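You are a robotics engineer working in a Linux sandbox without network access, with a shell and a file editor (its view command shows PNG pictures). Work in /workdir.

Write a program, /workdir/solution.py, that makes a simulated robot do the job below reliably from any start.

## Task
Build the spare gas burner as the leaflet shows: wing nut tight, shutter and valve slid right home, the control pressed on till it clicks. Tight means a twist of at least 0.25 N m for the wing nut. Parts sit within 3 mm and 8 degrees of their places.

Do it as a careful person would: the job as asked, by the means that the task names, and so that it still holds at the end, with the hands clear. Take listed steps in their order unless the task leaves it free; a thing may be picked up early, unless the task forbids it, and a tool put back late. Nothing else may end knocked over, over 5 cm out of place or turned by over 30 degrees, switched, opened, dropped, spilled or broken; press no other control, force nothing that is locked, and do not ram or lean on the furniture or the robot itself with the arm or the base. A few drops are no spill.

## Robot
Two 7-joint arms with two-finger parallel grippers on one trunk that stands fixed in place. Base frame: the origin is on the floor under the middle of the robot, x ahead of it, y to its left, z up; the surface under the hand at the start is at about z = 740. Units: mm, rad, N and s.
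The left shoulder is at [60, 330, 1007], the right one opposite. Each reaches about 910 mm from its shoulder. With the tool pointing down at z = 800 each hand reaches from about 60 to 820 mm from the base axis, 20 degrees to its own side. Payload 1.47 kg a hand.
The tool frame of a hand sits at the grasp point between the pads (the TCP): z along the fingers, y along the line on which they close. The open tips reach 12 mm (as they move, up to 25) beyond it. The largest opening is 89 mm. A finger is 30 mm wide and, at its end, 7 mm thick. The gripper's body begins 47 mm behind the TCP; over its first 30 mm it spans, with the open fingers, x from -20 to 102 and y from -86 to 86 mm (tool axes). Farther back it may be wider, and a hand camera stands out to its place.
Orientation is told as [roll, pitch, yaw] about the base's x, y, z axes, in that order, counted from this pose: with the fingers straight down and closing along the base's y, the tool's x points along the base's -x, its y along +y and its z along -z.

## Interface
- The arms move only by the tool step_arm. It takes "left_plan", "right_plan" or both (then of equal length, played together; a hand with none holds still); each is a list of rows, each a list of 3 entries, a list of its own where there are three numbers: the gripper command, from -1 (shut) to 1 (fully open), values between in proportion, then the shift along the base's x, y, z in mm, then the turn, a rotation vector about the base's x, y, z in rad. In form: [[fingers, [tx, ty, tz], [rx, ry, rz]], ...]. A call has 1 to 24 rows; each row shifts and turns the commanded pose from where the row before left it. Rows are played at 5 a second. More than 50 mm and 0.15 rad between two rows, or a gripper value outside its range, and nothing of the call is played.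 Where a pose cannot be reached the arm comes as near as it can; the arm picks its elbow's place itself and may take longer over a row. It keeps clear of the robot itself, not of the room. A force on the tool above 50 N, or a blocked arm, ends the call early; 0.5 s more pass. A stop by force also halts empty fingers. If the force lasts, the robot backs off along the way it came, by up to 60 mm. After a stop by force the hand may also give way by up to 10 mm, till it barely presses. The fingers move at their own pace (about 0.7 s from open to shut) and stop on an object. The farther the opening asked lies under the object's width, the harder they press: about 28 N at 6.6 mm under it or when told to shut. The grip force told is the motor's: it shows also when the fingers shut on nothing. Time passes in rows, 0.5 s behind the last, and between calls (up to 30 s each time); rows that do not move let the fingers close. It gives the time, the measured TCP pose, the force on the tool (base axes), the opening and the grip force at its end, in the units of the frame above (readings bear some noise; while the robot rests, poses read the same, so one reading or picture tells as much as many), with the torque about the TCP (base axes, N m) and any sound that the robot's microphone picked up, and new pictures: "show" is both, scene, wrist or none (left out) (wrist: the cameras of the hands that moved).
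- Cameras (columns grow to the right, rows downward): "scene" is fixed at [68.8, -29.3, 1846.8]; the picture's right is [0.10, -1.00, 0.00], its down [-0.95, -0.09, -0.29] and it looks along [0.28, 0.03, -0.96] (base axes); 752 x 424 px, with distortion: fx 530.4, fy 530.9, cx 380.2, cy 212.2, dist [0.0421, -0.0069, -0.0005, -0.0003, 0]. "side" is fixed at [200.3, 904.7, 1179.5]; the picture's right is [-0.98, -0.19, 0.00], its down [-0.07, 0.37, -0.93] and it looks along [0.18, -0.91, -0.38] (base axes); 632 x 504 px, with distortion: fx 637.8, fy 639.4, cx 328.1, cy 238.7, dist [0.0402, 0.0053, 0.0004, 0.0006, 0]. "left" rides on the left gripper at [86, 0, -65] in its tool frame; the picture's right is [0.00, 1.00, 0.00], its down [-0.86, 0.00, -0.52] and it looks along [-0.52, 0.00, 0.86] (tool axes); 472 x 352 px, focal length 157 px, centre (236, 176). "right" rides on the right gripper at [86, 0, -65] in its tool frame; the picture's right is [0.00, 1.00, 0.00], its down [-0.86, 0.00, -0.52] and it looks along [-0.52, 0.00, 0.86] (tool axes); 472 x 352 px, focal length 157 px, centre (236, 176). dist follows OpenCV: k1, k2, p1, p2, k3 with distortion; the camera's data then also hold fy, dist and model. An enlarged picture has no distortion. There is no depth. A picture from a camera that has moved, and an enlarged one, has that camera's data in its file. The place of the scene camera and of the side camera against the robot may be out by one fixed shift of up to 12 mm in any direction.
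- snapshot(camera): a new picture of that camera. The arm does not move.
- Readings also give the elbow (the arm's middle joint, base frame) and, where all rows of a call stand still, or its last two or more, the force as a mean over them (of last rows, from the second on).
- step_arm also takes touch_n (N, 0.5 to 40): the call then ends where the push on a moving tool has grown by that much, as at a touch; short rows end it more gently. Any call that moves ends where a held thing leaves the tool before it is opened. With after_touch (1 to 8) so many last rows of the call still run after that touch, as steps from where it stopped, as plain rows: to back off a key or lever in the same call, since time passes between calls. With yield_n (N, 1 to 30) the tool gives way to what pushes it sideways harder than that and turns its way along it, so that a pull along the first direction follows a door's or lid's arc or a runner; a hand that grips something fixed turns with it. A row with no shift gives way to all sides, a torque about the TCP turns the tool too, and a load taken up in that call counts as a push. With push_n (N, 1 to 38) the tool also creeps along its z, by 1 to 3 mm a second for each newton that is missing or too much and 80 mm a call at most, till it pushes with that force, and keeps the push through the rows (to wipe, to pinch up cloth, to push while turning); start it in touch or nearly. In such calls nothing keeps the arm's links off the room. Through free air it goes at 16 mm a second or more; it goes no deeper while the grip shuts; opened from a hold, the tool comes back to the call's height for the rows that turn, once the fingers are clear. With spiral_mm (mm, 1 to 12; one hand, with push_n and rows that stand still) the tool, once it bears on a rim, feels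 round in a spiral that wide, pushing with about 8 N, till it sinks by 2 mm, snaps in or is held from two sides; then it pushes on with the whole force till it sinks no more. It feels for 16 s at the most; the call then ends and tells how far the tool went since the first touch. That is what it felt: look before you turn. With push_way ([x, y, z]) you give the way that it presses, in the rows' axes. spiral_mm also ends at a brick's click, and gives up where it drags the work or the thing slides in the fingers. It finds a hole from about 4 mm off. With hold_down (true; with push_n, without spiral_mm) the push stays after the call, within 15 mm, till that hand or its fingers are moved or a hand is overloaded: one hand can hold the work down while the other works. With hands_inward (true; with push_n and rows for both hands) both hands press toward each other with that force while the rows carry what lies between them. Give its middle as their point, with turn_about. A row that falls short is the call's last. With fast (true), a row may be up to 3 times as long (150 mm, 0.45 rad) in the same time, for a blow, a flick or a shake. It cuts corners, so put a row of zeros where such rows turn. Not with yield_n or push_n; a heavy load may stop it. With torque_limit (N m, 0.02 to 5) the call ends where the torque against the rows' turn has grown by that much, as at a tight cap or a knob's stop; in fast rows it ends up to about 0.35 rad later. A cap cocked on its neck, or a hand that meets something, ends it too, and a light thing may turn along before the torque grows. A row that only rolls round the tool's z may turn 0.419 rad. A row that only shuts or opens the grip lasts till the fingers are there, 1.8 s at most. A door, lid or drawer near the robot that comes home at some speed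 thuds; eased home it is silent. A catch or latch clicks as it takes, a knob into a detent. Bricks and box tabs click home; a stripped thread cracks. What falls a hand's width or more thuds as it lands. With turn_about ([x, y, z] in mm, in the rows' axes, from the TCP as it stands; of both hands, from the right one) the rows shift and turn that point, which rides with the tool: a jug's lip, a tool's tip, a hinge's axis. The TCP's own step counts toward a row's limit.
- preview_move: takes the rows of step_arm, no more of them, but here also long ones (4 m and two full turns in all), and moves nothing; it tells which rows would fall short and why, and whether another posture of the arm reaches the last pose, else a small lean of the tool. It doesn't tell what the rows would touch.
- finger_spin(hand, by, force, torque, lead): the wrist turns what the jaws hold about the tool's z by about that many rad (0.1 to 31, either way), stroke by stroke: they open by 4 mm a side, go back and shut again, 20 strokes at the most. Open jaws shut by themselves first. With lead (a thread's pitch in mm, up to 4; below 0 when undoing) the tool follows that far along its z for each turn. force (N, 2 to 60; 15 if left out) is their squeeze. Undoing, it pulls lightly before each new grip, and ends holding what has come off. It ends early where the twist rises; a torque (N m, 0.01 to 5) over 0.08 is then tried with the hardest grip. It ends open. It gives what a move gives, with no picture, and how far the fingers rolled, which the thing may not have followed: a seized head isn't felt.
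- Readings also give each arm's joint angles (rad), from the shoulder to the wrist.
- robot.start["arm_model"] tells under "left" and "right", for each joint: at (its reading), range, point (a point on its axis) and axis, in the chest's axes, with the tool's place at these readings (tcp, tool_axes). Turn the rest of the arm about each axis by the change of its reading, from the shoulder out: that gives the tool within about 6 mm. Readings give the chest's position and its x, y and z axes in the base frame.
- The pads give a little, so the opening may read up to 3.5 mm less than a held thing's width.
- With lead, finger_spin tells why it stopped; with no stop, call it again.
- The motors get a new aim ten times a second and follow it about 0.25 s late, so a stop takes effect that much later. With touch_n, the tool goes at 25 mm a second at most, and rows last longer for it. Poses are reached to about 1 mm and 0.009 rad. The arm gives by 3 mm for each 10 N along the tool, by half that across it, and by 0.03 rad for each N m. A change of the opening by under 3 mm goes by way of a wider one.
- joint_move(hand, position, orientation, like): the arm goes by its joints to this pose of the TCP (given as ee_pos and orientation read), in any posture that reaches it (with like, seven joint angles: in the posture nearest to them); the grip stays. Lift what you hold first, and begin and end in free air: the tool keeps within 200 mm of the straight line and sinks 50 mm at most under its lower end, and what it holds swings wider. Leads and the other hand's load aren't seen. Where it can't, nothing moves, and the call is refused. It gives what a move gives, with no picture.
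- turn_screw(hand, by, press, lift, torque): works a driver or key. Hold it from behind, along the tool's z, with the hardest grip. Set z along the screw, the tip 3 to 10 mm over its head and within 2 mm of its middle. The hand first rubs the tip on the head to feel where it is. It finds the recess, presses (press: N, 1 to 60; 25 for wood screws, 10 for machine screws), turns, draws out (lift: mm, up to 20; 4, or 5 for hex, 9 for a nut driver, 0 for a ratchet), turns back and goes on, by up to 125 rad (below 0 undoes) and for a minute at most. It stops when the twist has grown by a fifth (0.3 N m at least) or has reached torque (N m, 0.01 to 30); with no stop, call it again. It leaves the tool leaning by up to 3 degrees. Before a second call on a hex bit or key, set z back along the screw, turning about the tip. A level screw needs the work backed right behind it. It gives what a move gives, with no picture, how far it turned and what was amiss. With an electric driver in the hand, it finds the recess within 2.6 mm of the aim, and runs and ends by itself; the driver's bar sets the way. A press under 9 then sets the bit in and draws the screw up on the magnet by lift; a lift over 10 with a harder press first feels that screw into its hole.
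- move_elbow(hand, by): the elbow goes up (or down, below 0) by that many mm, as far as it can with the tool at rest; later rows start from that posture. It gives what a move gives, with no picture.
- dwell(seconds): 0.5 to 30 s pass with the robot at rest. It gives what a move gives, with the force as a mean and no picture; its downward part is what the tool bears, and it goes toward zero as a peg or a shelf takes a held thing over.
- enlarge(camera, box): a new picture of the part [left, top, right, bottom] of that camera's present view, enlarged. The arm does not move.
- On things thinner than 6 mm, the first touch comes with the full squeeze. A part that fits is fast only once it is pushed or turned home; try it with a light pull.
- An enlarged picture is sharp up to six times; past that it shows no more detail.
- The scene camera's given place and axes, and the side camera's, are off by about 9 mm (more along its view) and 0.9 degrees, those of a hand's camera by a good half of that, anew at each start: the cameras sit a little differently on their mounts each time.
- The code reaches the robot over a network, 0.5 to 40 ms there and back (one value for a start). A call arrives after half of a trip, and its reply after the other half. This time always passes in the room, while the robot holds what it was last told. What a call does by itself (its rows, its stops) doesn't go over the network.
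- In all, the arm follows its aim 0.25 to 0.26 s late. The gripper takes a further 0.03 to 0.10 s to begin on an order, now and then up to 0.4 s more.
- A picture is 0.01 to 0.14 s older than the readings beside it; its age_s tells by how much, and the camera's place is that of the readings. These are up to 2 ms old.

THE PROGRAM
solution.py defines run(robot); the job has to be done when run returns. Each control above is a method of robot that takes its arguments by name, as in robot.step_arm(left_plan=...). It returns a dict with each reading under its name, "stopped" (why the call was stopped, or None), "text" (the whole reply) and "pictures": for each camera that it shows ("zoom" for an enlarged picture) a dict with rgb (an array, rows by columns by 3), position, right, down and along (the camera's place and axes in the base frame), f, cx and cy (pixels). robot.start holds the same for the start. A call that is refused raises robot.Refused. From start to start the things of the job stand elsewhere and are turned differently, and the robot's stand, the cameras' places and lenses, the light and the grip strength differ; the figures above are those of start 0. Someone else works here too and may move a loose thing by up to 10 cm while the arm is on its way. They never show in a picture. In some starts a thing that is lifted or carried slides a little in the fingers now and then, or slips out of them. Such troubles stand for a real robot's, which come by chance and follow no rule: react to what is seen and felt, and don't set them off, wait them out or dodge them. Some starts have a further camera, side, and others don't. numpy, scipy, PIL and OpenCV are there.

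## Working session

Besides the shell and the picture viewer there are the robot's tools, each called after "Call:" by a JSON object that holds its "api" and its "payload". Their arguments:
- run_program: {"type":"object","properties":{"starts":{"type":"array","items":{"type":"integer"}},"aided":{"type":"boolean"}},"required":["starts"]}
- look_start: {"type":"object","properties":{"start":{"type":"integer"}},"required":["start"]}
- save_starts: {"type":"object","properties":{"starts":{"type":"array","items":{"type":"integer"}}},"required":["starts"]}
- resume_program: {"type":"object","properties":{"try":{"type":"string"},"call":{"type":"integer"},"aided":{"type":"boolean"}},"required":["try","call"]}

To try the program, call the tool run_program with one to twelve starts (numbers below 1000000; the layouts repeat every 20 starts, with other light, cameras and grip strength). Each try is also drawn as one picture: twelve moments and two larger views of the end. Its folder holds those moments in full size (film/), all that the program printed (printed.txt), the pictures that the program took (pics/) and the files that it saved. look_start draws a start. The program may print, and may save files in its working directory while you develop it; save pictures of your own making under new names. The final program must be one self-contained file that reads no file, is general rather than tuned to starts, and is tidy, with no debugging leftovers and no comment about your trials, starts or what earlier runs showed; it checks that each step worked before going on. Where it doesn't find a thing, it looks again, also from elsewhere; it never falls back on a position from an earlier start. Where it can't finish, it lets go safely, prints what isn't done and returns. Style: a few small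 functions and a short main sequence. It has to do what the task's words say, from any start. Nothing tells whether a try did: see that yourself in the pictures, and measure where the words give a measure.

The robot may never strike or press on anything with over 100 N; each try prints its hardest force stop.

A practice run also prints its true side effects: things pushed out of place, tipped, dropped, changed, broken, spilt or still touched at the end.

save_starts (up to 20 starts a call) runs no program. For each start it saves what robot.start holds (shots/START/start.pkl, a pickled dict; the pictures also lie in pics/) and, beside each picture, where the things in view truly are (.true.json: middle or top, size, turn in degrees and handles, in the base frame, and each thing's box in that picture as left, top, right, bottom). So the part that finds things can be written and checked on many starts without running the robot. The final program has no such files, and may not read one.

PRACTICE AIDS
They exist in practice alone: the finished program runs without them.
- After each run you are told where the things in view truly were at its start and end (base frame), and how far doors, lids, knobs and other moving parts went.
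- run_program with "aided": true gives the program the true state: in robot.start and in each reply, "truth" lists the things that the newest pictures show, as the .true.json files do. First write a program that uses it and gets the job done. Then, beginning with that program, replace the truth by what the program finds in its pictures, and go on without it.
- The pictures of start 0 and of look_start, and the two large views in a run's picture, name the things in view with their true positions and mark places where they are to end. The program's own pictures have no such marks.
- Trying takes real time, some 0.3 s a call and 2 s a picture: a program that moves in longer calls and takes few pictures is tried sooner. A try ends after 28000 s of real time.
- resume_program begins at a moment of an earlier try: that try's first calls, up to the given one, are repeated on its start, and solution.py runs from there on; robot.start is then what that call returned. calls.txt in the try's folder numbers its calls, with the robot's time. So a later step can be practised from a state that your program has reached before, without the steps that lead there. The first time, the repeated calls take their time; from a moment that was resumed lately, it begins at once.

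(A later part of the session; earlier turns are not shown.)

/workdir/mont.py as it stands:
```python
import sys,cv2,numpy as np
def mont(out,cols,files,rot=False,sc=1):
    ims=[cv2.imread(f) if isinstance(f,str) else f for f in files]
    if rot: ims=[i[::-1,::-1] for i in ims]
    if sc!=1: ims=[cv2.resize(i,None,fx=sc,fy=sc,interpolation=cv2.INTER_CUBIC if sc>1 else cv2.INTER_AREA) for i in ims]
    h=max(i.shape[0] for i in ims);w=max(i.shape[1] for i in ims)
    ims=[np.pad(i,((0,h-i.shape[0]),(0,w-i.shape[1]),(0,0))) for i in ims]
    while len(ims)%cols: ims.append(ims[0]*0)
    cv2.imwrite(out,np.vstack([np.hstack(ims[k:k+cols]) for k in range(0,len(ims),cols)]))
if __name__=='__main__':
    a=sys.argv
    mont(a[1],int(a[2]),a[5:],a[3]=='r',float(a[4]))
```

```bash
cd /workdir && cat src/e_job.py
```

```text
# ---------------------------------------------------------------- the job

Step = namedtuple("Step", "name seat route push")
Plan = namedtuple("Plan", "cost arm grasp start seat")
STEPS = [
    Step("drip pan", shift(z=40), [(0, 0, 79)], 4),
    Step("casting", shift(z=43), [(0, 0, 62)], 8),
    Step("flame ring", shift(z=76.3), [(0, 0, 8)], 5),
    Step("cap", shift(z=93.5), [(0, 0, 25)], 5),
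    Step("wing nut", shift(z=114), [(0, 0, 5)], 4),
    Step("wind shield", shift(z=40), [(0, 0, 43)], 5),
    Step("shutter", shift(123.5, 0, 69.7), [(25, 0, 0)], 6),
    Step("valve", shift(150.3, 0, 40), [(22, 0, 10), (22, 0, 0)], 9),
    Step("control", shift(150.3, 0, 88), [(0, 0, 13)], 20),
] + [Step(f"pot support {k + 1}", socket @ shift(z=40), [(0, 0, 32)], 6) for k, socket in enumerate(SOCKETS)]
SHORT = {'control': 5, 'pot support': 5, 'wing nut': 1.5, 'wind shield': 2.5, 'valve': 3, 'shutter': 3}
WINGS = grasps((0, 0, 11.8), 3.6, [0])[0]
ON_STUD = np.array([0.02, 0.02, 3, 1e-4, 1e-4, 0.5])
IN_FINGERS = np.array([2.0, 1.0, 2.0, 0.05, 0.1, 0.05])
SLIDES = [STILL, *np.diag([2.5, 2, 2.5, 0, 0.06, 0])[[0, 1, 2, 4]], *-np.diag([2.5, 2, 2.5, 0, 0.06, 0])[[0, 1, 2, 4]]]
LOOK_ALIKES = {
    "wind shield": [(0, 0, 0, 0, 0, k * PI / 18) for k in range(36)],
    "valve": [STILL, (0, 0, 0, 0, 0, PI)],
    "holder": [(0, y, 0, 0, 0, 0) for y in (0, -44, 44)],
    "leaflet": [(0, y, 0, 0, 0, 0) for y in range(-150, 151, 15)],
}
SEARCH_ORDER = ["stand", "leaflet", "wind shield", "holder", "casting", "drip pan", "flame ring", "cap", "shutter rest",
                "valve", "control", "wing nut", "shutter", *[step.name for step in STEPS[-4:]]]
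SEEN = 0.4


def best_views(views, shape, pose):
    """The two pictures that show the place best, or more of them for a large thing."""
    middle = carry(pose, shape.middle)
    return sorted(views, key=lambda view: length(carry(view.camera, (0, 0, 350)) - middle))[:2 + int(shape.radius / 80)]


def kind(name):
    return PARTS[name.rstrip(" 1234")]


def spins(name):
    return [turn(z=2 * PI * k / kind(name).symmetry) for k in range(kind(name).symmetry)]


def gap(tool, opening, points):
    """The least distance between the hand and the points."""
    boxes = np.array(hand_boxes(opening))
    local = carry(inverse(tool), points[length(points - tool[:3, 3]) < 200])[:, None]
    return np.maximum(boxes[:, ::2] - local, local - boxes[:, 1::2]).max(2).min(initial=50)


def headroom(body, things, floor):
    """How far these points must rise to be well above the floor and above the things near them."""
    near = cdist(body[:, :2], things[:, :2]) < 35
    return max(np.max(np.where(near, things[:, 2], floor).max(1, initial=floor) + 20 - body[:, 2]), 0)


class Workplace:
    """The two arms, and where each thing was last seen."""

    def __init__(self, robot):
        readings = dict(robot.start)
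        self.arms = [Arm(robot, readings, name) for name in ("left", "right")]
        self.poses = {}
        self.riders = {"shutter": ("shutter rest", SHUTTER_ON_REST),
                       **{f"pot support {k + 1}": ("holder", slot) for k, slot in enumerate(HOLDER_SLOTS)}}

    def load(self, name):
        """The thing and all that rides on it, with their poses in its frame."""
        return {name: np.eye(4), **{rider: pose for rider, (base, pose) in self.riders.items() if base == name}}

    def remember(self, name, pose):
        self.poses.update({member: pose @ place for member, place in self.load(name).items()})

    def corners(self, *names):
        return np.concatenate([carry(self.poses[name], kind(name).shape.corners) for name in names])

    def others(self, name):
        """The things that are near enough to hide some of this one."""
        middle = self.corners(name).mean(0)
        return [(kind(other).shape, pose) for other, pose in self.poses.items()
                if other != name and length(self.corners(other) - middle).min() < kind(name).shape.radius + 60]

    def refit(self, name, views, guesses=(STILL,), **options):
        pose, score = best_fit(kind(name).shape, self.poses[name], views, guesses, others=self.others(name), **options)
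        if kind(name).symmetry == ROUND:
            pose = pose @ turn(z=heading(inverse(pose) @ self.poses[name]))
        if name == "shutter":
            pose = pose @ turn(x=step_between(np.eye(4), inverse(pose) @ self.poses[name])[3])
        note("fit", name, pose, score, views, self.poses[name])
        if score > SEEN:
            self.remember(name, pose)
        return score

    def obstacles(self, but):
        return np.concatenate([np.zeros((0, 3))] + [carry(pose, kind(name).shape.points[::2]) for name, pose in self.poses.items() if name != but])

    def go(self, arm, goal, load=None, opening=None):
        """Takes the hand over what is in the way to the goal; a load is carried no higher than need be."""
        for other in self.arms:
            if other is not arm and goal is not arm.home and length(step_between(other.pose, other.home)) > 30:
                self.go(other, other.home)
        body = [(x, y, box[5]) for box in hand_boxes(arm.opening) for x in np.linspace(*box[:2], 3) for y in np.linspace(*box[2:4], 4)]
        if load:
            body = np.r_[body, carry(inverse(arm.pose) @ self.poses[load], kind(load).shape.points[::8])]
        things, path = self.obstacles(load), arm.path(arm.pose, goal)
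        heights = np.array([pose[2, 3] + headroom(carry(pose, body), things, BENCH + (10 if load else 130)) for pose in path])
        heights = maximum_filter1d(heights, 3)
        heights = np.minimum(np.maximum.accumulate(heights), np.maximum.accumulate(heights[::-1])[::-1])
        path = [arm.within_reach(shift(z=height - pose[2, 3]) @ pose) for height, pose in zip(heights, path)]
        arm.move(path[0])
        arm.move(*path[1:], opening=opening)
        arm.move(goal, touch_n=8)

    def look_around(self, aside=0):
        """Pictures of the whole bench."""
        views = []
        for arm, y in itertools.product(self.arms, (410, 190, -30)):
            self.go(arm, shift(470 - aside, (y + aside) * arm.side, BENCH + 285) @ turn(z=arm.side * PI / 2) @ DOWN, opening=OPEN)
            views.append(arm.panorama())
        return views

    def locate(self, name, views, least=0.33):
        """Seeks a thing in the pictures, apart from those that are known. Tells whether it was found."""
        solids = [carry(pose, solid) for member, pose in self.load(name).items() for solid in kind(member).solids]
        shape, part = Shape(solids, kind(name).shape.radius / 25), kind(name)
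        known = [(kind(other).shape, pose) for other, pose in self.poses.items()]
        yaws, area = np.arange(0, 2 * PI / part.symmetry - 0.1, PI / 18), WORK_AREA
        if name == "leaflet":
            yaws, area = np.arange(-0.2, 0.21, 0.04), self.poses["stand"][:2, 3:] + [(180, 440), (-350, 350)]
        attitudes = [shift(z=BENCH) @ turn(z=yaw) for yaw in yaws]
        coarse = Shape(solids, shape.radius / 14)
        tries = sorted((t for view in views for t in search(coarse, part.colours, attitudes, area, view, known)), key=lambda t: -t[0])
        options = dict(others=known, spread=max(5, shape.radius / 25), tolerance=1.2)
        fits = [(merit, *fit(shape, pose, best_views(views, shape, pose), **options)) for merit, pose in tries[:8]]
        if not fits:
            return False
        merit, pose, score = max(fits, key=lambda f: f[0] + f[2])
        pose, score = best_fit(shape, pose, best_views(views, shape, pose), LOOK_ALIKES.get(name, [STILL]), pose, **options)
        note("locate", name, float(merit), float(score), pose[:3, 3], round(np.degrees(heading(pose))))
        if score > least:
            self.remember(name, pose)
        return score > least

    def take_stock(self, views):
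        """Checks that each loose thing is where it was last seen, and seeks those that are not."""
        for name in [name for name in self.poses if name not in self.riders]:
            if self.refit(name, best_views(views, kind(name).shape, self.poses[name]), tolerance=1.2) < SEEN:
                self.forget(name)
        for name in SEARCH_ORDER:
            if name not in self.poses and name not in self.riders:
                self.locate(name, views)

    def forget(self, name):
        for member in self.load(name):
            self.poses.pop(member, None)

    def find(self, name):
        """Looks all over the bench, from other places each time, till the thing and the stand are known."""
        for aside in (0, 60, -60):
            if name not in self.poses or "stand" not in self.poses:
                self.take_stock(self.look_around(aside))
        if name not in self.poses or "stand" not in self.poses:
            raise Setback(f"the {name} is not to be seen")

    def calibrate(self, arm):
        """Looks at the stand from four sides to learn how the camera sits on the hand."""
        middle, views = shift(*carry(self.poses["stand"], (25, 0, 190))), []
        for twist, aside in ((0.8, 60), (2.3, -10), (3.8, 60), (5.3, -10)):
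            yaw = arm.bearing(middle @ DOWN) + arm.side * twist
            self.go(arm, arm.within_reach(middle @ turn(z=yaw) @ shift(aside) @ DOWN), opening=OPEN)
            views.append(arm.look(self.corners("stand")))
        self.poses["stand"], score = calibrate(arm, views, kind("stand").shape, self.poses["stand"])
        note("fit", "stand", self.poses["stand"], score, views, self.poses["stand"])
        note("mount", arm.name, step_between(np.eye(4), arm.mount))

    def plan(self, step):
        """The arm and grasp with which the part is most easily taken and put in."""
        points = np.concatenate([carry(pose, kind(name).shape.points[::2]) for name, pose in self.poses.items() if name != step.name])

        def easiest(arm, grasp, pose, rise):
            def cost(tool):
                return (max(arm.strain(tool), arm.strain(shift(z=rise) @ tool))
                        + (max(12 - gap(tool, grasp.opening, points), 0) / 10) ** 3)
            return min(((cost(pose @ spin @ grasp.tool), pose @ spin) for spin in spins(step.name)), key=lambda c: c[0])

        plans = []
        for arm, grasp in itertools.product(self.arms, kind(step.name).grasps):
            take, start = easiest(arm, grasp, self.poses[step.name], 50)
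            put, seat = easiest(arm, grasp, self.poses["stand"] @ step.seat, step.route[0][2] + 12)
            plans.append(Plan(take + put + grasp.cost, arm, grasp, start, inverse(self.poses["stand"]) @ seat))
        return min(plans, key=lambda plan: plan.cost)

    def approach(self, step):
        """Brings a hand over the part and sees from there that it lies as thought. Gives the plan for it."""
        name = step.name
        for _ in range(5):
            self.find(name)
            plan = self.plan(step)
            note("plan", name, plan.arm.name, round(plan.cost, 2), plan.grasp.width, plan.grasp.cost)
            self.poses[name] = plan.start
            self.go(plan.arm, plan.arm.within_reach(shift(z=65) @ plan.start @ plan.grasp.tool), opening=plan.grasp.opening)
            view = plan.arm.look(self.corners(name))
            if self.refit(name, [view], LOOK_ALIKES.get(name, [STILL])[:2], spread=4) < SEEN:
                self.forget(self.riders.get(name, [name])[0])
            elif length(step_between(plan.start, self.poses[name]) * (1, 1, 1, 50, 50, 50)) < 6:
                return plan
        raise Setback(f"the {name} could not be made out")

    def pick(self, step):
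        name, plan = step.name, self.approach(step)
        arm, grasp = plan.arm, plan.grasp
        tool = self.poses[name] @ grasp.tool
        rise = self.corners(name)[:, 2].max() - carry(tool, (0, 0, tip_reach(grasp.width)))[2] + 6
        arm.move(shift(z=rise) @ tool, touch_n=6)
        arm.settle(shift(z=rise) @ tool)
        if arm.slide((0, 0, 2 - rise), 6):
            raise Setback(f"the fingers met something beside the {name}")
        arm.settle(tool)
        arm.play([STILL], 0)
        note("grip", arm.opening, arm.force)
        self.riders.pop(name, None)
        held = self.regard(arm, name, inverse(grasp.tool))
        arm.move(shift(z=40 if name.startswith('pot') else 12) @ arm.pose, touch_n=15)
        self.poses[name] = arm.pose @ held
        return plan, held

    def regard(self, arm, name, held):
        self.poses[name] = arm.pose @ held
        self.refit(name, [arm.look(self.corners(name))], SLIDES, slack=IN_FINGERS, frame=arm.pose @ shift(z=15))
        return inverse(arm.pose) @ self.poses[name]

    def feed(self, arm, name, held, goal, way, push, to_stop=True):
        """Slides the held part along the way to the goal; where it catches, it is tried again a little aside."""
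        across = unit(np.cross(way, (1, 0.1, 0)))
        for k in range(12):
            short = step_between(arm.pose @ held, goal)[:3] @ way + 2 * (k > 0)
            aside = 0.5 * np.sqrt(k) * turn(*2.4 * k * way)[:3, :3] @ across
            arm.settle(shift(*aside - short * way) @ goal, held)
            stop = arm.slide(way * (short + 3 + push / 3), push)
            note("after", step_between(arm.pose @ held, goal), arm.force, bool(stop))
            held = self.regard(arm, name, held)
            if step_between(arm.pose @ held, goal)[:3] @ way < SHORT.get(name.rstrip(" 1234"), 1.3):
                return held
        raise Setback(f"the {name} did not go home")

    def put(self, step, plan, held):
        arm, name = plan.arm, step.name
        route = [shift(*offset) @ plan.seat for offset in (*step.route, (0, 0, 0))]
        self.go(arm, self.poses["stand"] @ shift(z=12) @ route[0] @ inverse(held), name)
        note("carried", arm.opening, arm.force)
        held = self.regard(arm, name, held)
        self.refit("stand", [arm.look(self.corners("stand"))])
        route = [self.poses["stand"] @ pose for pose in route]
        arm.settle(route[0], held)
        for start, goal in itertools.pairwise(route):
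            way = unit(goal[:3, 3] - start[:3, 3])
            if start is not route[0]:
                goal = shift(z=(arm.pose @ held)[2, 3] + 0.9 - goal[2, 3]) @ goal
            held = self.feed(arm, name, held, goal, way, step.push)
        if name == "wing nut":
            self.screw(arm)
        arm.play([STILL], plan.grasp.opening)
        arm.move(shift(z=50) @ arm.pose, touch_n=6)
        self.refit("stand", [arm.look(self.corners("stand"))])
        self.refit(name, [arm.look(self.corners(name))], slack=LOOSE)
        self.riders[name] = "stand", inverse(self.poses["stand"]) @ self.poses[name]
        note("seated", name, step_between(plan.seat, inverse(self.poses["stand"]) @ self.poses[name]))

    def take_wings(self, arm, height):
        """Pinches the wings of the nut on the stud, with the wrist wound back as far as it goes."""
        nut = self.poses["stand"] @ shift(z=height) @ turn(z=heading(inverse(self.poses["stand"]) @ self.poses["wing nut"]))
        tool = min((nut @ spin @ WINGS.tool for spin in spins("wing nut")), key=lambda t: (3.05 + arm.side * 1.0 - arm.twist(t)) ** 2)
        arm.play([STILL], 52)
        arm.spin(arm.side * (arm.twist(tool) - arm.twist(arm.pose)), 0.4)
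        self.poses["wing nut"] = nut
        self.refit("wing nut", [arm.look(self.corners("wing nut"))], [(0, 0, 0, 0, 0, a) for a in (0, 0.3, -0.3)], slack=ON_STUD)
        height = self.poses["wing nut"][2, 3] - BENCH
        arm.settle(self.poses["wing nut"] @ inverse(nut) @ tool)
        arm.play([STILL], 0)
        return height

    def screw(self, arm):
        """Runs the nut down by half turns, then tightens it while the wrist measures the twist."""
        height = self.poses["wing nut"][2, 3] - BENCH
        for stroke in range(26):
            held = inverse(arm.pose) @ self.poses["wing nut"]
            room = arm.twist(arm.pose) - 0.45 if arm.side > 0 else 2 * PI - 0.6 - arm.twist(arm.pose)
            stop = arm.spin(-min(room, PI), torque_limit=0.15, **({"push_n": 3} if height > 112 else {}))
            note("stroke", round(room, 2), height, arm.force, arm.torque, arm.opening)
            if stop:
                for _ in range(20):
                    arm.play([(0, 0, 0, 0, 0, -0.02), STILL, STILL])
                    note("   tighten", arm.torque, heading(arm.pose), arm.opening)
                    if arm.torque > 0.42:
                        self.poses["wing nut"] = arm.pose @ held
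                        return arm.spin(0.03)
            self.poses["wing nut"] = arm.pose @ held
            height = self.take_wings(arm, height - 0.5)
        raise Setback("the wing nut did not get tight")

    def mount(self, step):
        for attempt in range(4):
            try:
                return self.put(step, *self.pick(step))
            except Setback as trouble:
                note("SETBACK", step.name, trouble)
                for arm in self.arms:
                    if arm.pose[2, 3] < BENCH + 260:
                        arm.play([STILL], arm.opening + 14)
        raise Setback(f"the {step.name} could not be put in")
```

View /workdir/start0/pics/000_scene.png

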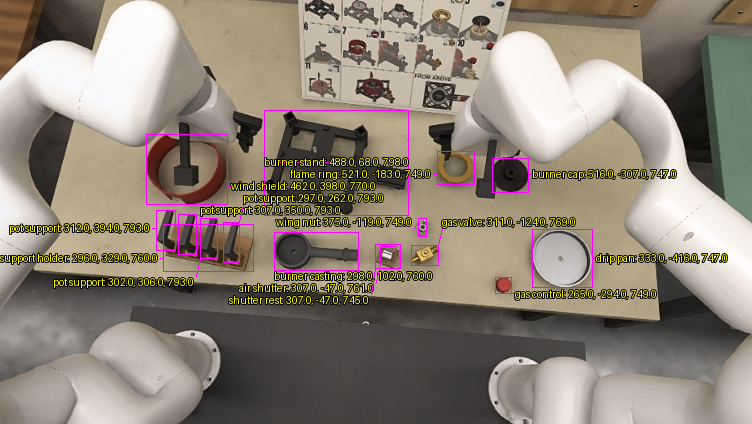

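```bash
cd /workdir && ls runs | tail -30; ls runs/016_start0 runs/016_start0/film; cat off.py refine.py sv.py n.sh t_search.py; df -h . | tail -1
```

```text
002_start0
003_start0
004_start0
005_start0
006_start0
007_start1
007_start10
007_start13
007_start16
007_start19
007_start2
007_start6
007_start7
008_start0
009_start0
010_start0
011_start0
012_start0
013_start0
014_start22
014_start26
014_start28
014_start32
014_start39
015_start0
016_start0
017_start0
runs/016_start0:
calls.txt
film
film.png
log.pkl
notes.pkl
notes.txt
pics
printed.txt
solution.py
states.pkl

runs/016_start0/film:
00_0s.png
01_25s.png
02_70s.png
03_96s.png
04_173s.png
05_216s.png
06_304s.png
07_379s.png
08_524s.png
09_650s.png
10_843s.png
11_912s.png
import os
os.environ['OMP_NUM_THREADS']=os.environ['OPENBLAS_NUM_THREADS']='1'
import glob,pickle,json,sys,time
from types import SimpleNamespace as NS
from mont import mont
for f in sorted(glob.glob('/workdir/src/*.py')): exec(open(f).read())
np.set_printoptions(suppress=True,linewidth=170,precision=3)
def load(d,only=None):
    L=pickle.load(open(d+'/log.pkl','rb'));arms={n:NS(name=n,mount=np.eye(4),bench_colour=None) for n in('left','right')};V=[]
    for i,l in enumerate(L):
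        if only is not None and i not in only: V.append(None);continue
        a=arms[l['name']];a.pose=l['pose'];a.opening=l['opening'];p=dict(l['picture']);p['rgb']=cv2.imdecode(p['rgb'],1);v=View(p,a);v.rgb=p['rgb'];V.append(v)
    for l in L: arms[l['name']].mount=l.get('mount',np.eye(4))
    return V,arms
def draw(v,things,im=None):
    im=v.rgb[:,:,::-1].copy() if im is None else im
    for sh,pose in things:
        i=sh.visible_edges(carry(inverse(pose),v.camera[:3,3]))[0]
        for q in v.project(carry(pose,sh.points[i])): cv2.circle(im,tuple((np.clip(q,-999,9999)*16).astype(int)),10,(0,255,0),-1,cv2.LINE_AA,4)
    return im
def truth(n):
    T={}
    for f in glob.glob(f'/workdir/shots/{n%20}/pics/*.true.json'):
        for t in json.load(open(f))['things']: T[t['name']]=t
    out={}
    for k,nm,dx,dy in[('stand','burner stand',-51,0),('drip pan',)*2+(0,0),('casting','burner casting',-48.4,0),('flame ring',)*2+(0,0),('cap','burner cap',0,0),('wing nut',)*2+(0,0),('wind shield',)*2+(0,0),('shutter on rest','shutter rest',0,0),('valve','gas valve',0,0),('control','gas control',0,0),('full holder','support holder',20,-90)]:
        if nm in T: t=T[nm];out[k]=shift(*t['centre'][:2],740)@turn(z=np.radians(t['yaw']+dy))@shift(dx)
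    return out
def note(*a): pass
def offline_work():
    w=Workplace.__new__(Workplace);w.poses={}
    w.riders={"shutter": ("shutter rest", SHUTTER_ON_REST),**{f"pot support {k + 1}": ("holder", slot) for k, slot in enumerate(HOLDER_SLOTS)}}
    return w
from off import *
def refine(make,p0,groups,spacing=1.0,iters=(2.5,2,1.5,1,.8,.6,.6),prior=1.5):
    """groups: list of [pose,views,slack,others]"""
    names=list(p0);p=np.array([p0[k] for k in names],float);p00=p.copy()
    for sp in iters:
        mk=lambda q:Shape(make(NS(**dict(zip(names,q)))),spacing);sh=mk(p);n=len(p)
        D=[]
        for k in range(n):
            e=mk(p+.01*np.eye(n)[k]).edges[sh.edge_of];D.append((e[:,0]+(e[:,1]-e[:,0])*sh.share[:,None]-sh.points)/.01)
        D=np.array(D);from scipy.spatial import cKDTree;tree=cKDTree(sh.points)
        N=n+6*len(groups);A=np.zeros((N,N));b=np.zeros(N);A[:n,:n]=np.eye(n)/prior**2;b[:n]=-(p-p00)/prior**2;sc=[]
        for g,(pose,views,slack,oth) in enumerate(groups):
            P,W,M,C=map(np.concatenate,zip(*[v.match(sh,pose,oth,sp) for v in views]))
            idx=tree.query(carry(inverse(pose),P))[1];J=np.zeros((len(P),N));J[:,:n]=np.einsum('kij,ij->ik',D[:,idx],W@pose[:3,:3])
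            s=slice(n+6*g,n+6*g+6);J[:,s]=levers(shift(*pose[:3,3]),P,W);w=trust(M,C,sp)
            A+=(J.T*w)@J;b+=(J.T*w)@M;A[s,s]+=np.diag(slack**-2.);sc.append(np.mean((C>0)&(abs(M)<.6)))
        x=np.linalg.solve(A,b);p+=x[:n]
        for g in range(len(groups)): groups[g][0]=nudged(groups[g][0],x[n+6*g:n+6*g+6])
    sd=np.sqrt(np.diag(np.linalg.inv(A)))
    print(' '.join(f'{k}={v:.2f}({s:.2f})' for k,v,s in zip(names,p,sd)),np.round(sc,2));return mk(p)
# usage: sv.py run cols scale view...
from off import *
d='runs/'+sys.argv[1];cols=int(sys.argv[2]);sc=float(sys.argv[3]);ids=[int(a) for a in sys.argv[4:]]
V,_=load(d,[abs(i) for i in ids]);N=pickle.load(open(d+'/notes.pkl','rb'));ims=[]
for i in ids:
    v=V[abs(i)];th={n[0]:n[1] for n in N if i in n[3]}
    im=draw(v,[(kind(k).shape,p) for k,p in th.items()]);cv2.putText(im,str(i),(5,20),0,.6,(255,0,0),2);ims.append(im)
mont('/tmp/m.png',cols,ims,False,sc)
# n.sh run frompattern : notes from a pattern on
grep -v "stop: stopped in row.*as much as was asked\|fit stand\|      err " runs/$1/notes.txt | awk "/$2/{f=1} f||/after|seated|unsett|stop:|SOUND|SETB/" | cut -c1-190 | head -${3:-100}
from off import *
LF={22:(731,74,-91),26:(905,-31,-95),28:(799,15,-88),32:(757,-2,-93),39:(891,31,-93)}
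for d in sys.argv[1:]:
    n=int(d.split('start')[1]);V,_=load(d,range(14));tr=truth(n);[print(calibrate(V[i].arm,V[i:i+4],PARTS['stand'].shape,tr['stand'])[1].round(2),step_between(np.eye(4),V[i].arm.mount)) for i in(6,10)];V=V[:6];print(d);w=offline_work()
    tr['holder']=tr.get('full holder');tr['shutter rest']=tr.get('shutter on rest')
    if n in LF: x,y,a=LF[n];tr['leaflet']=shift(x,y,740)@turn(z=np.radians(a+90))@shift(-96.5)
    for k in ['stand','leaflet','wind shield','holder','casting','drip pan','flame ring','cap','shutter rest','valve','control','wing nut']:
        t=time.time();F=w.locate(k,V)
        if not F: print(k,'none');continue
        p=F[0][3];w.remember(k,p);sym=kind(k).symmetry
        G=[f for f in F if length(f[3][:3,3]-p[:3,3])>15]
        e=(length(p[:3,3]-tr[k][:3,3]),np.degrees(wrapped((heading(p)-heading(tr[k]))*sym))/sym*(sym<9)) if tr.get(k) is not None else (-1,0)
        print(f'  {k:13} {F[0][1]:.2f} {F[0][2]:.2f} err {e[0]:.0f} {e[1]:.0f} | next',*[f'{g[1]:.2f} {g[2]:.2f}' for g in G[:1]],f'{time.time()-t:.0f}s')
/dev/vda        252G  2.1G   80G   3% /
```

View /workdir/runs/016_start0/film.png

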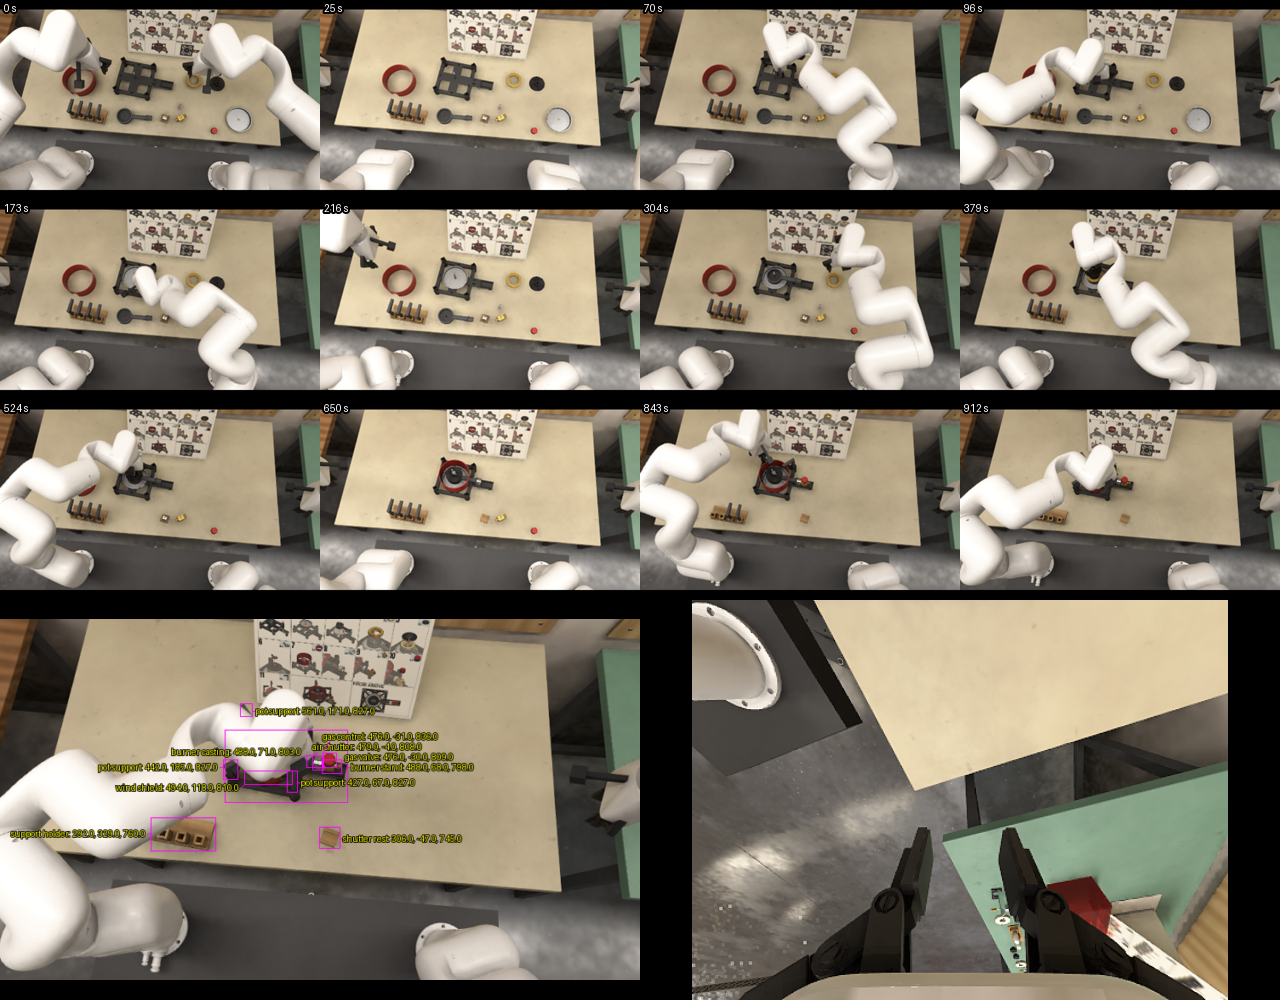

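```bash
cd /workdir && grep -v "      err \|fit stand" runs/016_start0/notes.txt | cut -c1-170 | awk 'NR<=215'
```

```text
2 plan casting right 0.18 21 0.00
6   fit casting [0] 0.90 [297.3 150.6 740.0] moved [0.6 -0.3 -0.0 | 0.0 0.0 0.0]
14 grip 20.60 [-0.3 2.5 0.1]
15   fit casting [1] 0.86 [297.3 150.8 740.1] moved [-0.6 0.7 -0.0 | 0.2 0.1 -0.2]
17    stop: stopped in row 5 (right hand): the held thing left the tool; the commanded pose is now the measured one
17 SETBACK the right arm was stopped on its way
18 plan casting right 0.18 21 0.00
22   fit casting [2] 0.30 [298.6 150.1 740.1] moved [1.3 -0.6 -0.0 | 0.0 -0.0 -3.4]
76   fit leaflet [8, 5, 7, 4, 6] 0.78 [655.6 -30.2 740.0] moved [0.0 0.3 -0.0 | 0.0 -0.0 0.0]
76   fit wind shield [4, 3, 5] 0.58 [461.5 400.4 740.0] moved [0.3 0.6 0.0 | 0.0 0.0 1.0]
76   fit flame ring [7, 8] 0.90 [519.9 -183.3 740.0] moved [-0.1 0.1 0.0 | 0.0 0.0 -0.0]
76   fit cap [7, 6] 0.90 [514.9 -307.3 740.0] moved [-0.1 0.1 0.0 | 0.0 0.0 0.0]
76   fit shutter rest [8, 5] 0.67 [304.7 -46.9 740.0] moved [0.1 -0.6 0.0 | 0.0 -0.0 -0.1]
76   fit valve [8, 7] 0.66 [309.6 -123.8 740.0] moved [-0.0 -0.1 0.0 | -0.0 -0.0 0.1]
76   fit control [7, 6] 0.66 [262.4 -293.5 740.0] moved [0.0 0.2 0.0 | -0.0 0.0 -0.0]
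76   fit wing nut [8, 7] 0.53 [373.9 -118.4 740.0] moved [0.3 0.1 0.0 | -0.0 0.0 0.1]
76 locate holder 0.72 0.37 [275.9 331.9 740.0] 174
76 locate casting 0.86 0.81 [298.3 144.0 740.0] -93
76 plan casting right 0.18 21 0.00
80   fit casting [9] 0.90 [298.7 143.6 740.0] moved [0.4 -0.4 -0.0 | 0.0 0.0 0.0]
89 grip 20.90 [1.8 0.6 0.9]
90   fit casting [10] 0.84 [298.7 143.6 740.4] moved [-0.4 -0.1 0.3 | -0.2 0.2 -0.4]
94 carried 20.90 [2.1 1.9 -1.3]
95   fit casting [11] 0.85 [492.2 118.2 854.7] moved [-2.2 -1.7 -6.3 | -3.3 3.6 0.2]
102       unsettled [-0.0 0.7 -1.2 | 0.4 -0.4 -0.1]
104    stop: stopped in row 23 (right hand): the force on the tool changed by as much as was asked; the commanded pose now 
104 after [0.5 -0.6 0.0 | 0.0 -0.2 -0.3] [0.4 -0.5 -4.7] True
105   fit casting [13] 0.81 [492.8 119.6 783.4] moved [0.2 0.0 0.4 | 0.0 0.1 -0.1]
109   fit casting [15] 0.73 [493.0 119.6 783.1] moved [0.2 0.0 -0.3 | 0.2 -0.1 0.0]
109 seated casting [-0.7 -0.3 0.1 | -0.2 0.1 0.3]
109 plan flame ring right 0.21 79.40 0.00
113   fit flame ring [16] 0.95 [519.9 -183.0 740.0] moved [-0.0 0.4 0.0 | -0.0 0.0 0.0]
121 grip 80.20 [0.6 0.1 0.4]
122   fit flame ring [17] 0.94 [520.5 -182.1 740.8] moved [0.9 0.6 1.1 | 0.2 0.3 0.0]
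126 carried 80.20 [-0.3 0.3 -1.7]
127   fit flame ring [18] 0.93 [492.9 118.8 836.9] moved [-0.7 0.3 0.1 | -0.1 0.2 -0.0]
130    stop: stopped in row 5 (right hand): the force on the tool changed by as much as was asked; the commanded pose now l
130 after [0.1 -0.2 -0.8 | 0.2 -0.2 0.3] [-0.1 0.8 -1.9] True
131   fit flame ring [20] 0.94 [493.2 119.1 816.9] moved [0.2 -0.1 -0.3 | 0.0 0.1 -0.0]
135   fit flame ring [22] 0.97 [493.4 119.7 816.6] moved [0.3 0.6 -0.2 | 0.3 -0.0 -0.0]
135 seated flame ring [-0.6 0.2 0.3 | -0.3 0.1 -0.3]
135 plan cap right 0.31 27 0.00
139   fit cap [23] 0.82 [514.9 -306.9 740.0] moved [-0.0 0.5 0.0 | -0.0 0.0 0.0]
144 grip 27.30 [1.0 -1.6 0.1]
145   fit cap [24] 0.82 [515.2 -306.5 741.1] moved [0.1 0.4 1.4 | -0.2 0.2 0.0]
147    SOUND ['heard: thud']
148    stop: stopped in row 3 (right hand): the held thing left the tool; the commanded pose is now the measured one
148 SETBACK the right arm was stopped on its way
149 plan cap right 0.31 27 0.00
153   fit cap [25] 0.90 [512.1 -308.6 741.1] moved [-3.1 -2.1 -0.0 | 0.0 0.0 -0.0]
161 grip 26.60 [0.1 -0.3 0.1]
162   fit cap [26] 0.82 [512.0 -307.7 741.4] moved [-0.1 0.6 -0.1 | 0.3 -0.0 -0.0]
166 carried 26.60 [0.2 0.1 -1.7]
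167   fit cap [27] 0.75 [493.7 117.7 871.9] moved [-0.4 -0.3 -0.5 | -0.2 0.2 -0.0]
171    stop: stopped in row 10 (right hand): the force on the tool changed by as much as was asked; the commanded pose now 
171 after [0.4 -0.0 -0.4 | 0.4 -0.2 0.2] [-0.1 0.2 -2.8] True
172   fit cap [29] 0.74 [492.6 119.0 833.9] moved [-0.2 0.1 -0.0 | -0.0 0.3 -0.0]
176   fit cap [31] 0.85 [492.7 119.3 833.2] moved [0.1 0.3 -0.7 | -0.1 0.0 0.0]
176 seated cap [-0.2 -0.3 -0.3 | -0.4 -0.6 -0.2]
176 plan wing nut left 0.04 16.20 0.00
184   fit wing nut [32] 0.80 [374.6 -118.8 740.0] moved [0.7 -0.4 0.0 | 0.0 0.0 0.2]
189 grip 16.90 [-0.4 0.2 -0.4]
190   fit wing nut [33] 0.92 [375.3 -119.1 741.0] moved [0.2 -0.0 1.2 | 0.0 -0.4 -0.1]
194 carried 16.90 [0.7 0.8 -1.1]
195   fit wing nut [34] 0.85 [492.6 119.3 870.4] moved [-0.6 -0.1 -0.5 | 0.3 0.4 5.7]
200    stop: stopped in row 4 (left hand): the force on the tool changed by as much as was asked; the commanded pose now li
200 after [-0.2 -0.3 -0.3 | -0.2 0.1 0.3] [0.2 -0.2 1.0] True
201   fit wing nut [36] 0.83 [493.3 118.7 854.3] moved [-0.3 -0.1 0.0 | -0.4 0.8 0.3]
202 stroke 1.30 [494.5 118.7 881.4] 1.30 [1.9 0.9 3.9] [0.09, -0.06, 0.01] 16.90
203   fit wing nut [37] 0.85 [493.5 118.3 854.2] moved [-0.6 -1.0 0.1 | -0.8 0.1 0.3]
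206   fit wing nut [38] 0.84 [493.2 118.5 854.0] moved [-0.2 0.2 -0.2 | 0.9 -0.6 -0.0]
211 stroke 3.14 [494.3 118.7 880.9] 3.14 [1.8 -0.9 3.5] [0.05, 0.0, 0.04] 16.40
212   fit wing nut [39] 0.83 [493.4 118.4 853.3] moved [-1.3 -0.2 -0.1 | 0.6 0.6 0.1]
215   fit wing nut [40] 0.85 [493.6 118.0 853.7] moved [0.2 -0.4 0.4 | 0.0 -0.7 0.0]
219 stroke 3.14 [494.1 118.8 880.9] 3.14 [1.9 0.0 4.3] [0.02, 0.02, 0.04] 16.80
220   fit wing nut [41] 0.85 [493.9 118.4 852.7] moved [-0.6 -0.7 -0.2 | 0.1 0.4 0.3]
223   fit wing nut [42] 0.83 [493.7 118.6 853.5] moved [-0.2 0.2 0.8 | -0.1 -0.4 0.0]
229 stroke 3.14 [494.4 118.4 880.8] 3.14 [-1.0 3.2 3.2] [0.02, 0.0, 0.04] 16.70
230   fit wing nut [43] 0.86 [493.3 118.6 852.7] moved [-1.2 0.3 -0.2 | -0.2 0.1 0.2]
233   fit wing nut [44] 0.85 [494.3 118.4 853.0] moved [1.0 -0.2 0.3 | -0.4 -0.3 0.2]
236 stroke 3.14 [494.6 118.9 881.2] 3.15 [2.8 -2.3 1.7] [0.0, -0.02, 0.07] 16.80
237   fit wing nut [45] 0.82 [493.4 118.5 851.9] moved [-0.5 -0.4 -0.6 | -0.2 0.2 0.2]
240   fit wing nut [46] 0.84 [493.9 118.5 851.6] moved [0.5 0.0 -0.4 | 0.9 -0.2 0.3]
245 stroke 3.14 [494.9 118.6 878.1] 3.14 [3.0 0.4 2.7] [-0.06, -0.13, 0.03] 16.60
246   fit wing nut [47] 0.84 [493.4 118.8 851.0] moved [-0.8 0.3 0.2 | 1.0 0.7 1.8]
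249   fit wing nut [48] 0.88 [493.4 117.6 851.5] moved [-0.1 -1.2 0.5 | 0.2 -0.5 0.4]
252 stroke 3.14 [494.7 118.8 879.3] 3.14 [2.9 0.7 2.8] [0.05, -0.08, 0.03] 16.70
253   fit wing nut [49] 0.85 [493.4 118.6 850.5] moved [-1.5 -0.7 -0.6 | 0.5 0.8 0.5]
256   fit wing nut [50] 0.84 [493.2 118.6 850.4] moved [-0.2 0.0 -0.1 | 0.7 -0.1 0.1]
259 stroke 3.14 [494.8 118.6 877.9] 3.14 [1.6 0.8 3.0] [0.05, -0.07, 0.04] 17.00
260   fit wing nut [51] 0.86 [493.8 118.7 849.5] moved [-1.1 0.2 -0.3 | 1.2 0.4 1.5]
263   fit wing nut [52] 0.88 [493.5 118.3 850.0] moved [-0.3 -0.4 0.5 | -0.6 0.4 -0.1]
268 stroke 3.14 [495.0 118.6 876.7] 3.15 [2.8 0.2 2.1] [0.04, -0.08, -0.01] 16.40
269   fit wing nut [53] 0.84 [494.0 118.7 848.7] moved [-0.8 0.0 -0.5 | -0.1 0.5 1.4]
272   fit wing nut [54] 0.83 [493.2 118.6 849.2] moved [-0.7 -0.1 0.5 | 0.6 0.1 -0.3]
276 stroke 3.14 [495.2 118.7 877.2] 3.15 [3.1 0.1 2.1] [0.04, -0.02, 0.01] 16.60
277   fit wing nut [55] 0.83 [494.1 118.5 848.1] moved [-1.1 -0.1 -0.7 | 1.0 0.6 0.6]
280   fit wing nut [56] 0.87 [493.1 117.9 848.5] moved [-1.0 -0.6 0.4 | -0.3 0.2 0.0]
286 stroke 3.14 [495.3 118.9 876.2] 3.14 [2.1 0.2 1.6] [0.13, -0.03, 0.01] 16.50
287   fit wing nut [57] 0.85 [494.1 118.6 847.2] moved [-1.1 -0.9 -0.5 | 0.3 0.4 0.6]
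290   fit wing nut [58] 0.86 [493.3 118.0 848.5] moved [-0.8 -0.6 1.3 | -0.4 0.0 0.0]
294 stroke 3.14 [494.4 118.8 875.4] 3.14 [0.3 1.1 2.8] [0.0, 0.01, -0.01] 16.80
295   fit wing nut [59] 0.86 [494.0 118.4 846.9] moved [-1.0 -1.0 -1.0 | -0.2 0.3 0.1]
298   fit wing nut [60] 0.84 [494.0 118.1 847.5] moved [0.0 -0.3 0.6 | 0.2 -0.0 -0.1]
304    stop: stopped in row 11 (left hand): the torque grew by the amount asked; the commanded pose is now the measured one
304 stroke 3.14 [494.2 118.6 874.7] 2.73 [-0.3 -1.0 0.9] [-0.02, 0.0, -0.09] 16.40
305   fit wing nut [61] 0.88 [494.1 118.8 846.5] moved [0.7 0.1 -0.2 | 0.7 0.2 5.7]
309   fit wing nut [63] 0.83 [490.9 117.1 850.1] moved [-3.2 -1.8 3.6 | -1.8 1.6 -0.7]
309 seated wing nut [1.6 -1.8 -3.9 | -0.9 -1.9 -38.2]
309 plan wind shield left 0.09 3 0.00
313   fit wind shield [64] 0.59 [460.3 398.1 740.0] moved [-1.2 -2.3 0.0 | -0.0 0.0 -2.4]
319 grip 4.90 [1.0 0.3 -0.5]
320   fit wind shield [65] 0.92 [460.2 398.8 741.5] moved [-0.0 0.7 1.7 | -0.3 0.1 -0.4]
324 carried 4.90 [-0.1 0.1 -3.0]
325   fit wind shield [66] 0.82 [491.6 120.7 833.6] moved [-1.7 0.7 -1.5 | 0.8 1.1 -0.0]
330    stop: stopped in row 16 (left hand): the force on the tool changed by as much as was asked; the commanded pose now l
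330 after [-0.3 0.6 -1.8 | 0.0 -0.1 -0.1] [0.5 0.7 -2.4] True
331   fit wind shield [68] 0.80 [493.5 117.6 781.4] moved [-0.0 0.3 -0.4 | 0.0 0.1 3.0]
334    stop: stopped in row 2 (left hand): the force on the tool changed by as much as was asked; the commanded pose now li
334 after [0.4 0.2 -1.8 | 0.1 0.2 -0.3] [0.0 -0.2 -2.3] True
335   fit wind shield [69] 0.81 [493.2 117.6 781.8] moved [0.3 -0.1 0.0 | 0.0 0.1 -2.9]
340    stop: stopped in row 3 (left hand): the force on the tool changed by as much as was asked; the commanded pose now li
340 after [-0.3 -0.3 -1.0 | -0.2 -0.2 0.0] [-0.1 0.1 -1.7] True
341   fit wind shield [70] 0.80 [493.4 118.0 781.3] moved [-0.1 -0.1 0.3 | -0.2 -0.2 3.3]
345   fit wind shield [72] 0.82 [493.3 118.0 781.2] moved [-0.1 -0.1 -0.1 | 0.0 0.2 -3.4]
345 seated wind shield [0.2 0.1 1.2 | -0.2 -0.1 -0.2]
345 plan shutter right 0.34 32 0.00
352   fit shutter [73] 0.86 [305.8 -47.2 761.5] moved [1.1 -0.3 0.0 | -0.0 0.0 0.5]
359 grip 32.70 [-1.0 -0.1 -0.2]
360   fit shutter [74] 0.93 [305.3 -46.7 762.6] moved [-0.6 -0.1 0.5 | -0.5 0.2 0.1]
364 carried 32.70 [-0.7 -0.2 0.1]
365   fit shutter [75] 0.88 [475.5 -30.3 823.5] moved [0.1 0.5 0.5 | -0.2 0.0 -0.1]
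369    stop: stopped in row 10 (right hand): the force on the tool changed by as much as was asked; the commanded pose now 
369 after [-0.5 -0.5 0.1 | 0.3 0.1 -0.0] [-0.8 -0.8 0.1] True
370   fit shutter [77] 0.87 [478.9 -3.0 809.5] moved [0.2 -0.1 -0.1 | -0.5 0.1 0.4]
374   fit shutter [79] 0.85 [478.6 -1.4 811.3] moved [-0.3 1.6 1.9 | 3.3 -0.4 -0.5]
374 seated shutter [-2.0 0.3 1.6 | 0.2 2.6 -0.1]
374 plan valve left 0.59 23.20 0.00
382   fit valve [80] 0.82 [310.9 -124.0 740.0] moved [1.3 -0.2 0.0 | -0.0 -0.0 0.3]
388 grip 24.20 [1.0 0.1 -0.4]
389   fit valve [81] 0.80 [311.0 -124.9 740.8] moved [-0.2 -0.3 0.2 | -0.2 -0.3 -0.4]
393 carried 24.20 [-0.3 -0.6 -1.5]
394   fit valve [82] 0.74 [470.1 -49.2 799.9] moved [-0.9 1.4 -1.3 | 1.6 0.7 1.1]
399    stop: stopped in row 5 (left hand): the force on the tool changed by as much as was asked; the commanded pose now li
399 after [0.7 0.5 0.0 | -0.2 0.1 -0.1] [1.0 0.3 -1.3] True
400   fit valve [84] 0.77 [471.6 -54.4 780.8] moved [0.0 -2.0 0.8 | -2.5 -0.3 -0.4]
406       unsettled [-0.2 -0.3 -0.7 | 0.4 -0.0 -0.2]
407    stop: stopped in row 3 (left hand): the force on the tool changed by as much as was asked; the commanded pose now li
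407 after [3.0 23.8 -0.7 | 0.7 0.1 -0.3] [-0.9 -0.9 0.9] True
408   fit valve [85] 0.71 [472.0 -54.5 780.4] moved [0.0 -0.5 -0.3 | -0.9 0.5 0.5]
410    stop: stopped in row 6 (left hand): the force on the tool changed by as much as was asked; the commanded pose now li
410 after [1.6 13.8 -0.9 | -0.2 -0.0 -0.0] [-1.1 1.4 1.1] True
411   fit valve [86] 0.73 [473.2 -44.5 781.0] moved [-0.2 -0.6 0.1 | -0.2 -0.1 -0.5]
417       unsettled [0.7 1.1 -0.5 | 0.2 -0.3 0.2]
418    stop: stopped in row 5 (left hand): the force on the tool changed by as much as was asked; the commanded pose now li
418 after [1.5 11.8 -0.4 | 0.7 -0.4 0.4] [-0.8 0.7 -0.3] True
419   fit valve [87] 0.73 [473.5 -40.0 780.5] moved [-0.0 1.9 0.1 | 2.4 0.1 0.3]
425       unsettled [-0.5 0.3 -0.7 | -0.2 -0.0 0.1]
426    stop: stopped in row 3 (left hand): the force on the tool changed by as much as was asked; the commanded pose now li
426 after [1.9 12.0 -0.2 | -0.0 -0.0 0.1] [-0.7 1.2 0.8] True
427   fit valve [88] 0.75 [472.9 -43.1 780.5] moved [-0.1 -1.1 0.3 | -1.8 0.0 -0.2]
429    stop: stopped in row 7 (left hand): the force on the tool changed by as much as was asked; the commanded pose now li
429 after [0.3 1.7 -0.9 | 0.5 -0.0 0.0] [-1.4 0.3 -1.4] True
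430   fit valve [89] 0.71 [474.7 -32.3 780.8] moved [0.1 -0.5 -0.1 | -0.1 0.0 0.1]
434   fit valve [91] 0.80 [475.3 -32.9 780.7] moved [0.6 -0.5 -0.1 | -0.7 0.1 -1.4]
434 seated valve [2.8 0.9 0.7 | 0.0 -1.2 -1.2]
434 plan control right 0.01 31.20 0.00
441   fit control [92] 0.96 [263.4 -293.9 740.0] moved [1.0 -0.4 0.0 | 0.0 0.0 -0.0]
448 grip 32.00 [-0.2 0.1 -0.3]
449   fit control [93] 0.87 [264.3 -293.9 741.5] moved [1.0 0.5 1.3 | 0.6 0.6 0.0]
453 carried 32.00 [-0.2 0.0 -1.0]
454   fit control [94] 0.88 [473.5 -30.2 853.1] moved [-0.2 0.0 -0.9 | 0.1 -0.4 -0.0]
457    SOUND ['heard: snap']
457 after [-1.0 -0.5 0.5 | -0.2 0.2 0.1] [-5.1 -3.8 14.8] False
458   fit control [96] 0.92 [475.3 -30.2 828.2] moved [-0.6 -0.9 0.6 | -2.1 0.7 0.0]
462   fit control [98] 0.95 [474.9 -31.0 827.4] moved [-0.4 -0.8 -0.8 | 2.2 0.3 -0.0]
462 seated control [1.1 0.4 -0.6 | -0.8 0.3 -0.1]
462 plan pot support 1 left 0.56 63.50 0.30
469   fit pot support 1 [99] 0.91 [283.8 397.2 746.2] moved [0.8 -0.3 0.0 | -0.0 -0.0 -0.3]
475 grip 63.90 [-0.8 -0.1 -0.4]
476   fit pot support 1 [100] 0.94 [283.8 397.6 747.9] moved [0.1 -0.3 0.8 | 1.2 -0.3 0.5]
480 carried 63.90 [0.8 -0.9 -1.5]
481   fit pot support 1 [101] 0.79 [560.6 31.1 822.3] moved [-1.6 0.5 -2.2 | 0.4 0.5 -0.2]
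485    stop: stopped in row 13 (left hand): the force on the tool changed by as much as was asked; the commanded pose now l
485 after [0.0 0.6 -2.6 | -0.3 -0.6 0.3] [-1.2 0.0 -0.1] True
486   fit pot support 1 [103] 0.77 [562.5 30.9 782.4] moved [0.5 1.0 -0.2 | 0.6 -0.5 -0.1]
490   fit pot support 1 [105] 0.71 [564.9 34.3 781.7] moved [2.4 3.5 -0.8 | 0.4 -2.6 -0.4]
490 seated pot support 1 [-4.5 2.7 1.7 | 2.3 1.7 -0.7]
490 plan pot support 2 left 0.38 11.80 0.00
494   fit pot support 2 [106] 0.88 [277.9 352.3 746.2] moved [-0.3 -1.5 0.0 | -0.0 -0.0 0.0]
501 grip 12.40 [0.0 -0.8 0.2]
502   fit pot support 2 [107] 0.89 [279.8 352.8 748.7] moved [1.6 0.8 2.1 | 0.8 -0.2 -0.2]
504    stop: stopped in row 2 (left hand): the held thing left the tool; the commanded pose is now the measured one
504 SETBACK the left arm was stopped on its way
505 plan pot support 2 left 0.38 11.80 0.00
509   fit pot support 2 [108] 0.92 [278.7 353.8 748.7] moved [-1.1 0.9 0.0 | -0.0 0.0 0.4]
518 grip 12.40 [0.1 0.5 0.3]
519   fit pot support 2 [109] 0.93 [279.7 354.8 748.7] moved [1.0 1.1 -0.4 | 0.9 -0.1 -0.4]
523 carried 11.90 [0.1 0.2 -1.5]
524   fit pot support 2 [110] 0.93 [580.2 188.1 825.0] moved [-1.8 1.0 -0.4 | 1.0 0.7 0.2]
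528    stop: stopped in row 13 (left hand): the force on the tool changed by as much as was asked; the commanded pose now l
528 after [0.4 0.5 -2.2 | -0.0 -0.3 0.1] [-0.6 -0.1 -0.9] True
529   fit pot support 2 [112] 0.93 [579.3 187.9 782.5] moved [-1.5 1.1 0.3 | 0.7 1.0 -0.0]
533   fit pot support 2 [114] 0.86 [578.3 186.9 783.0] moved [-0.9 -1.0 0.5 | 0.4 -1.0 0.1]
533 seated pot support 2 [0.8 -3.0 3.0 | -0.5 1.1 0.0]
533 plan pot support 3 left 0.01 11.80 0.00
537   fit pot support 3 [115] 0.91 [271.9 308.6 746.2] moved [-1.6 -1.4 0.0 | -0.0 -0.0 0.5]
541 grip 12.00 [-0.1 -0.4 0.3]
542   fit pot support 3 [116] 0.96 [273.1 307.3 748.5] moved [1.9 -1.6 2.7 | -0.6 0.2 -0.1]
546 carried 12.00 [0.0 0.1 -1.6]
547   fit pot support 3 [117] 0.92 [424.8 207.2 823.2] moved [0.7 -0.0 0.0 | 0.3 -0.2 0.1]
551    stop: stopped in row 13 (left hand): the force on the tool changed by as much as was asked; the commanded pose now l
551 after [-0.6 0.6 -2.2 | -0.2 0.1 0.0] [-0.6 0.8 1.2] True
552   fit pot support 3 [119] 0.91 [425.7 205.1 782.5] moved [0.3 -0.7 0.3 | -0.2 -0.1 -0.1]
556   fit pot support 3 [121] 0.88 [425.2 205.8 782.7] moved [-0.4 0.7 0.2 | 1.3 0.9 0.0]
```

```bash
cd /workdir && python sv.py 016_start0 4 0.7 -73 -79 -92 -98 -91 -16 -105 -121 && ls pics | head; ls runs/016_start0/pics | head -3; cat runs/016_start0/printed.txt; tail -3 runs/016_start0/calls.txt | cut -c1-300
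```

```text
a.png
b.png
m0.png
m12.png
m18.png
m6.png
142_zoom.json
142_zoom.png
143_left.json
calls 583 real 696 cpu 43
702 911.7 s step_arm
703 911.8 s enlarge
704 911.9 s enlarge
```

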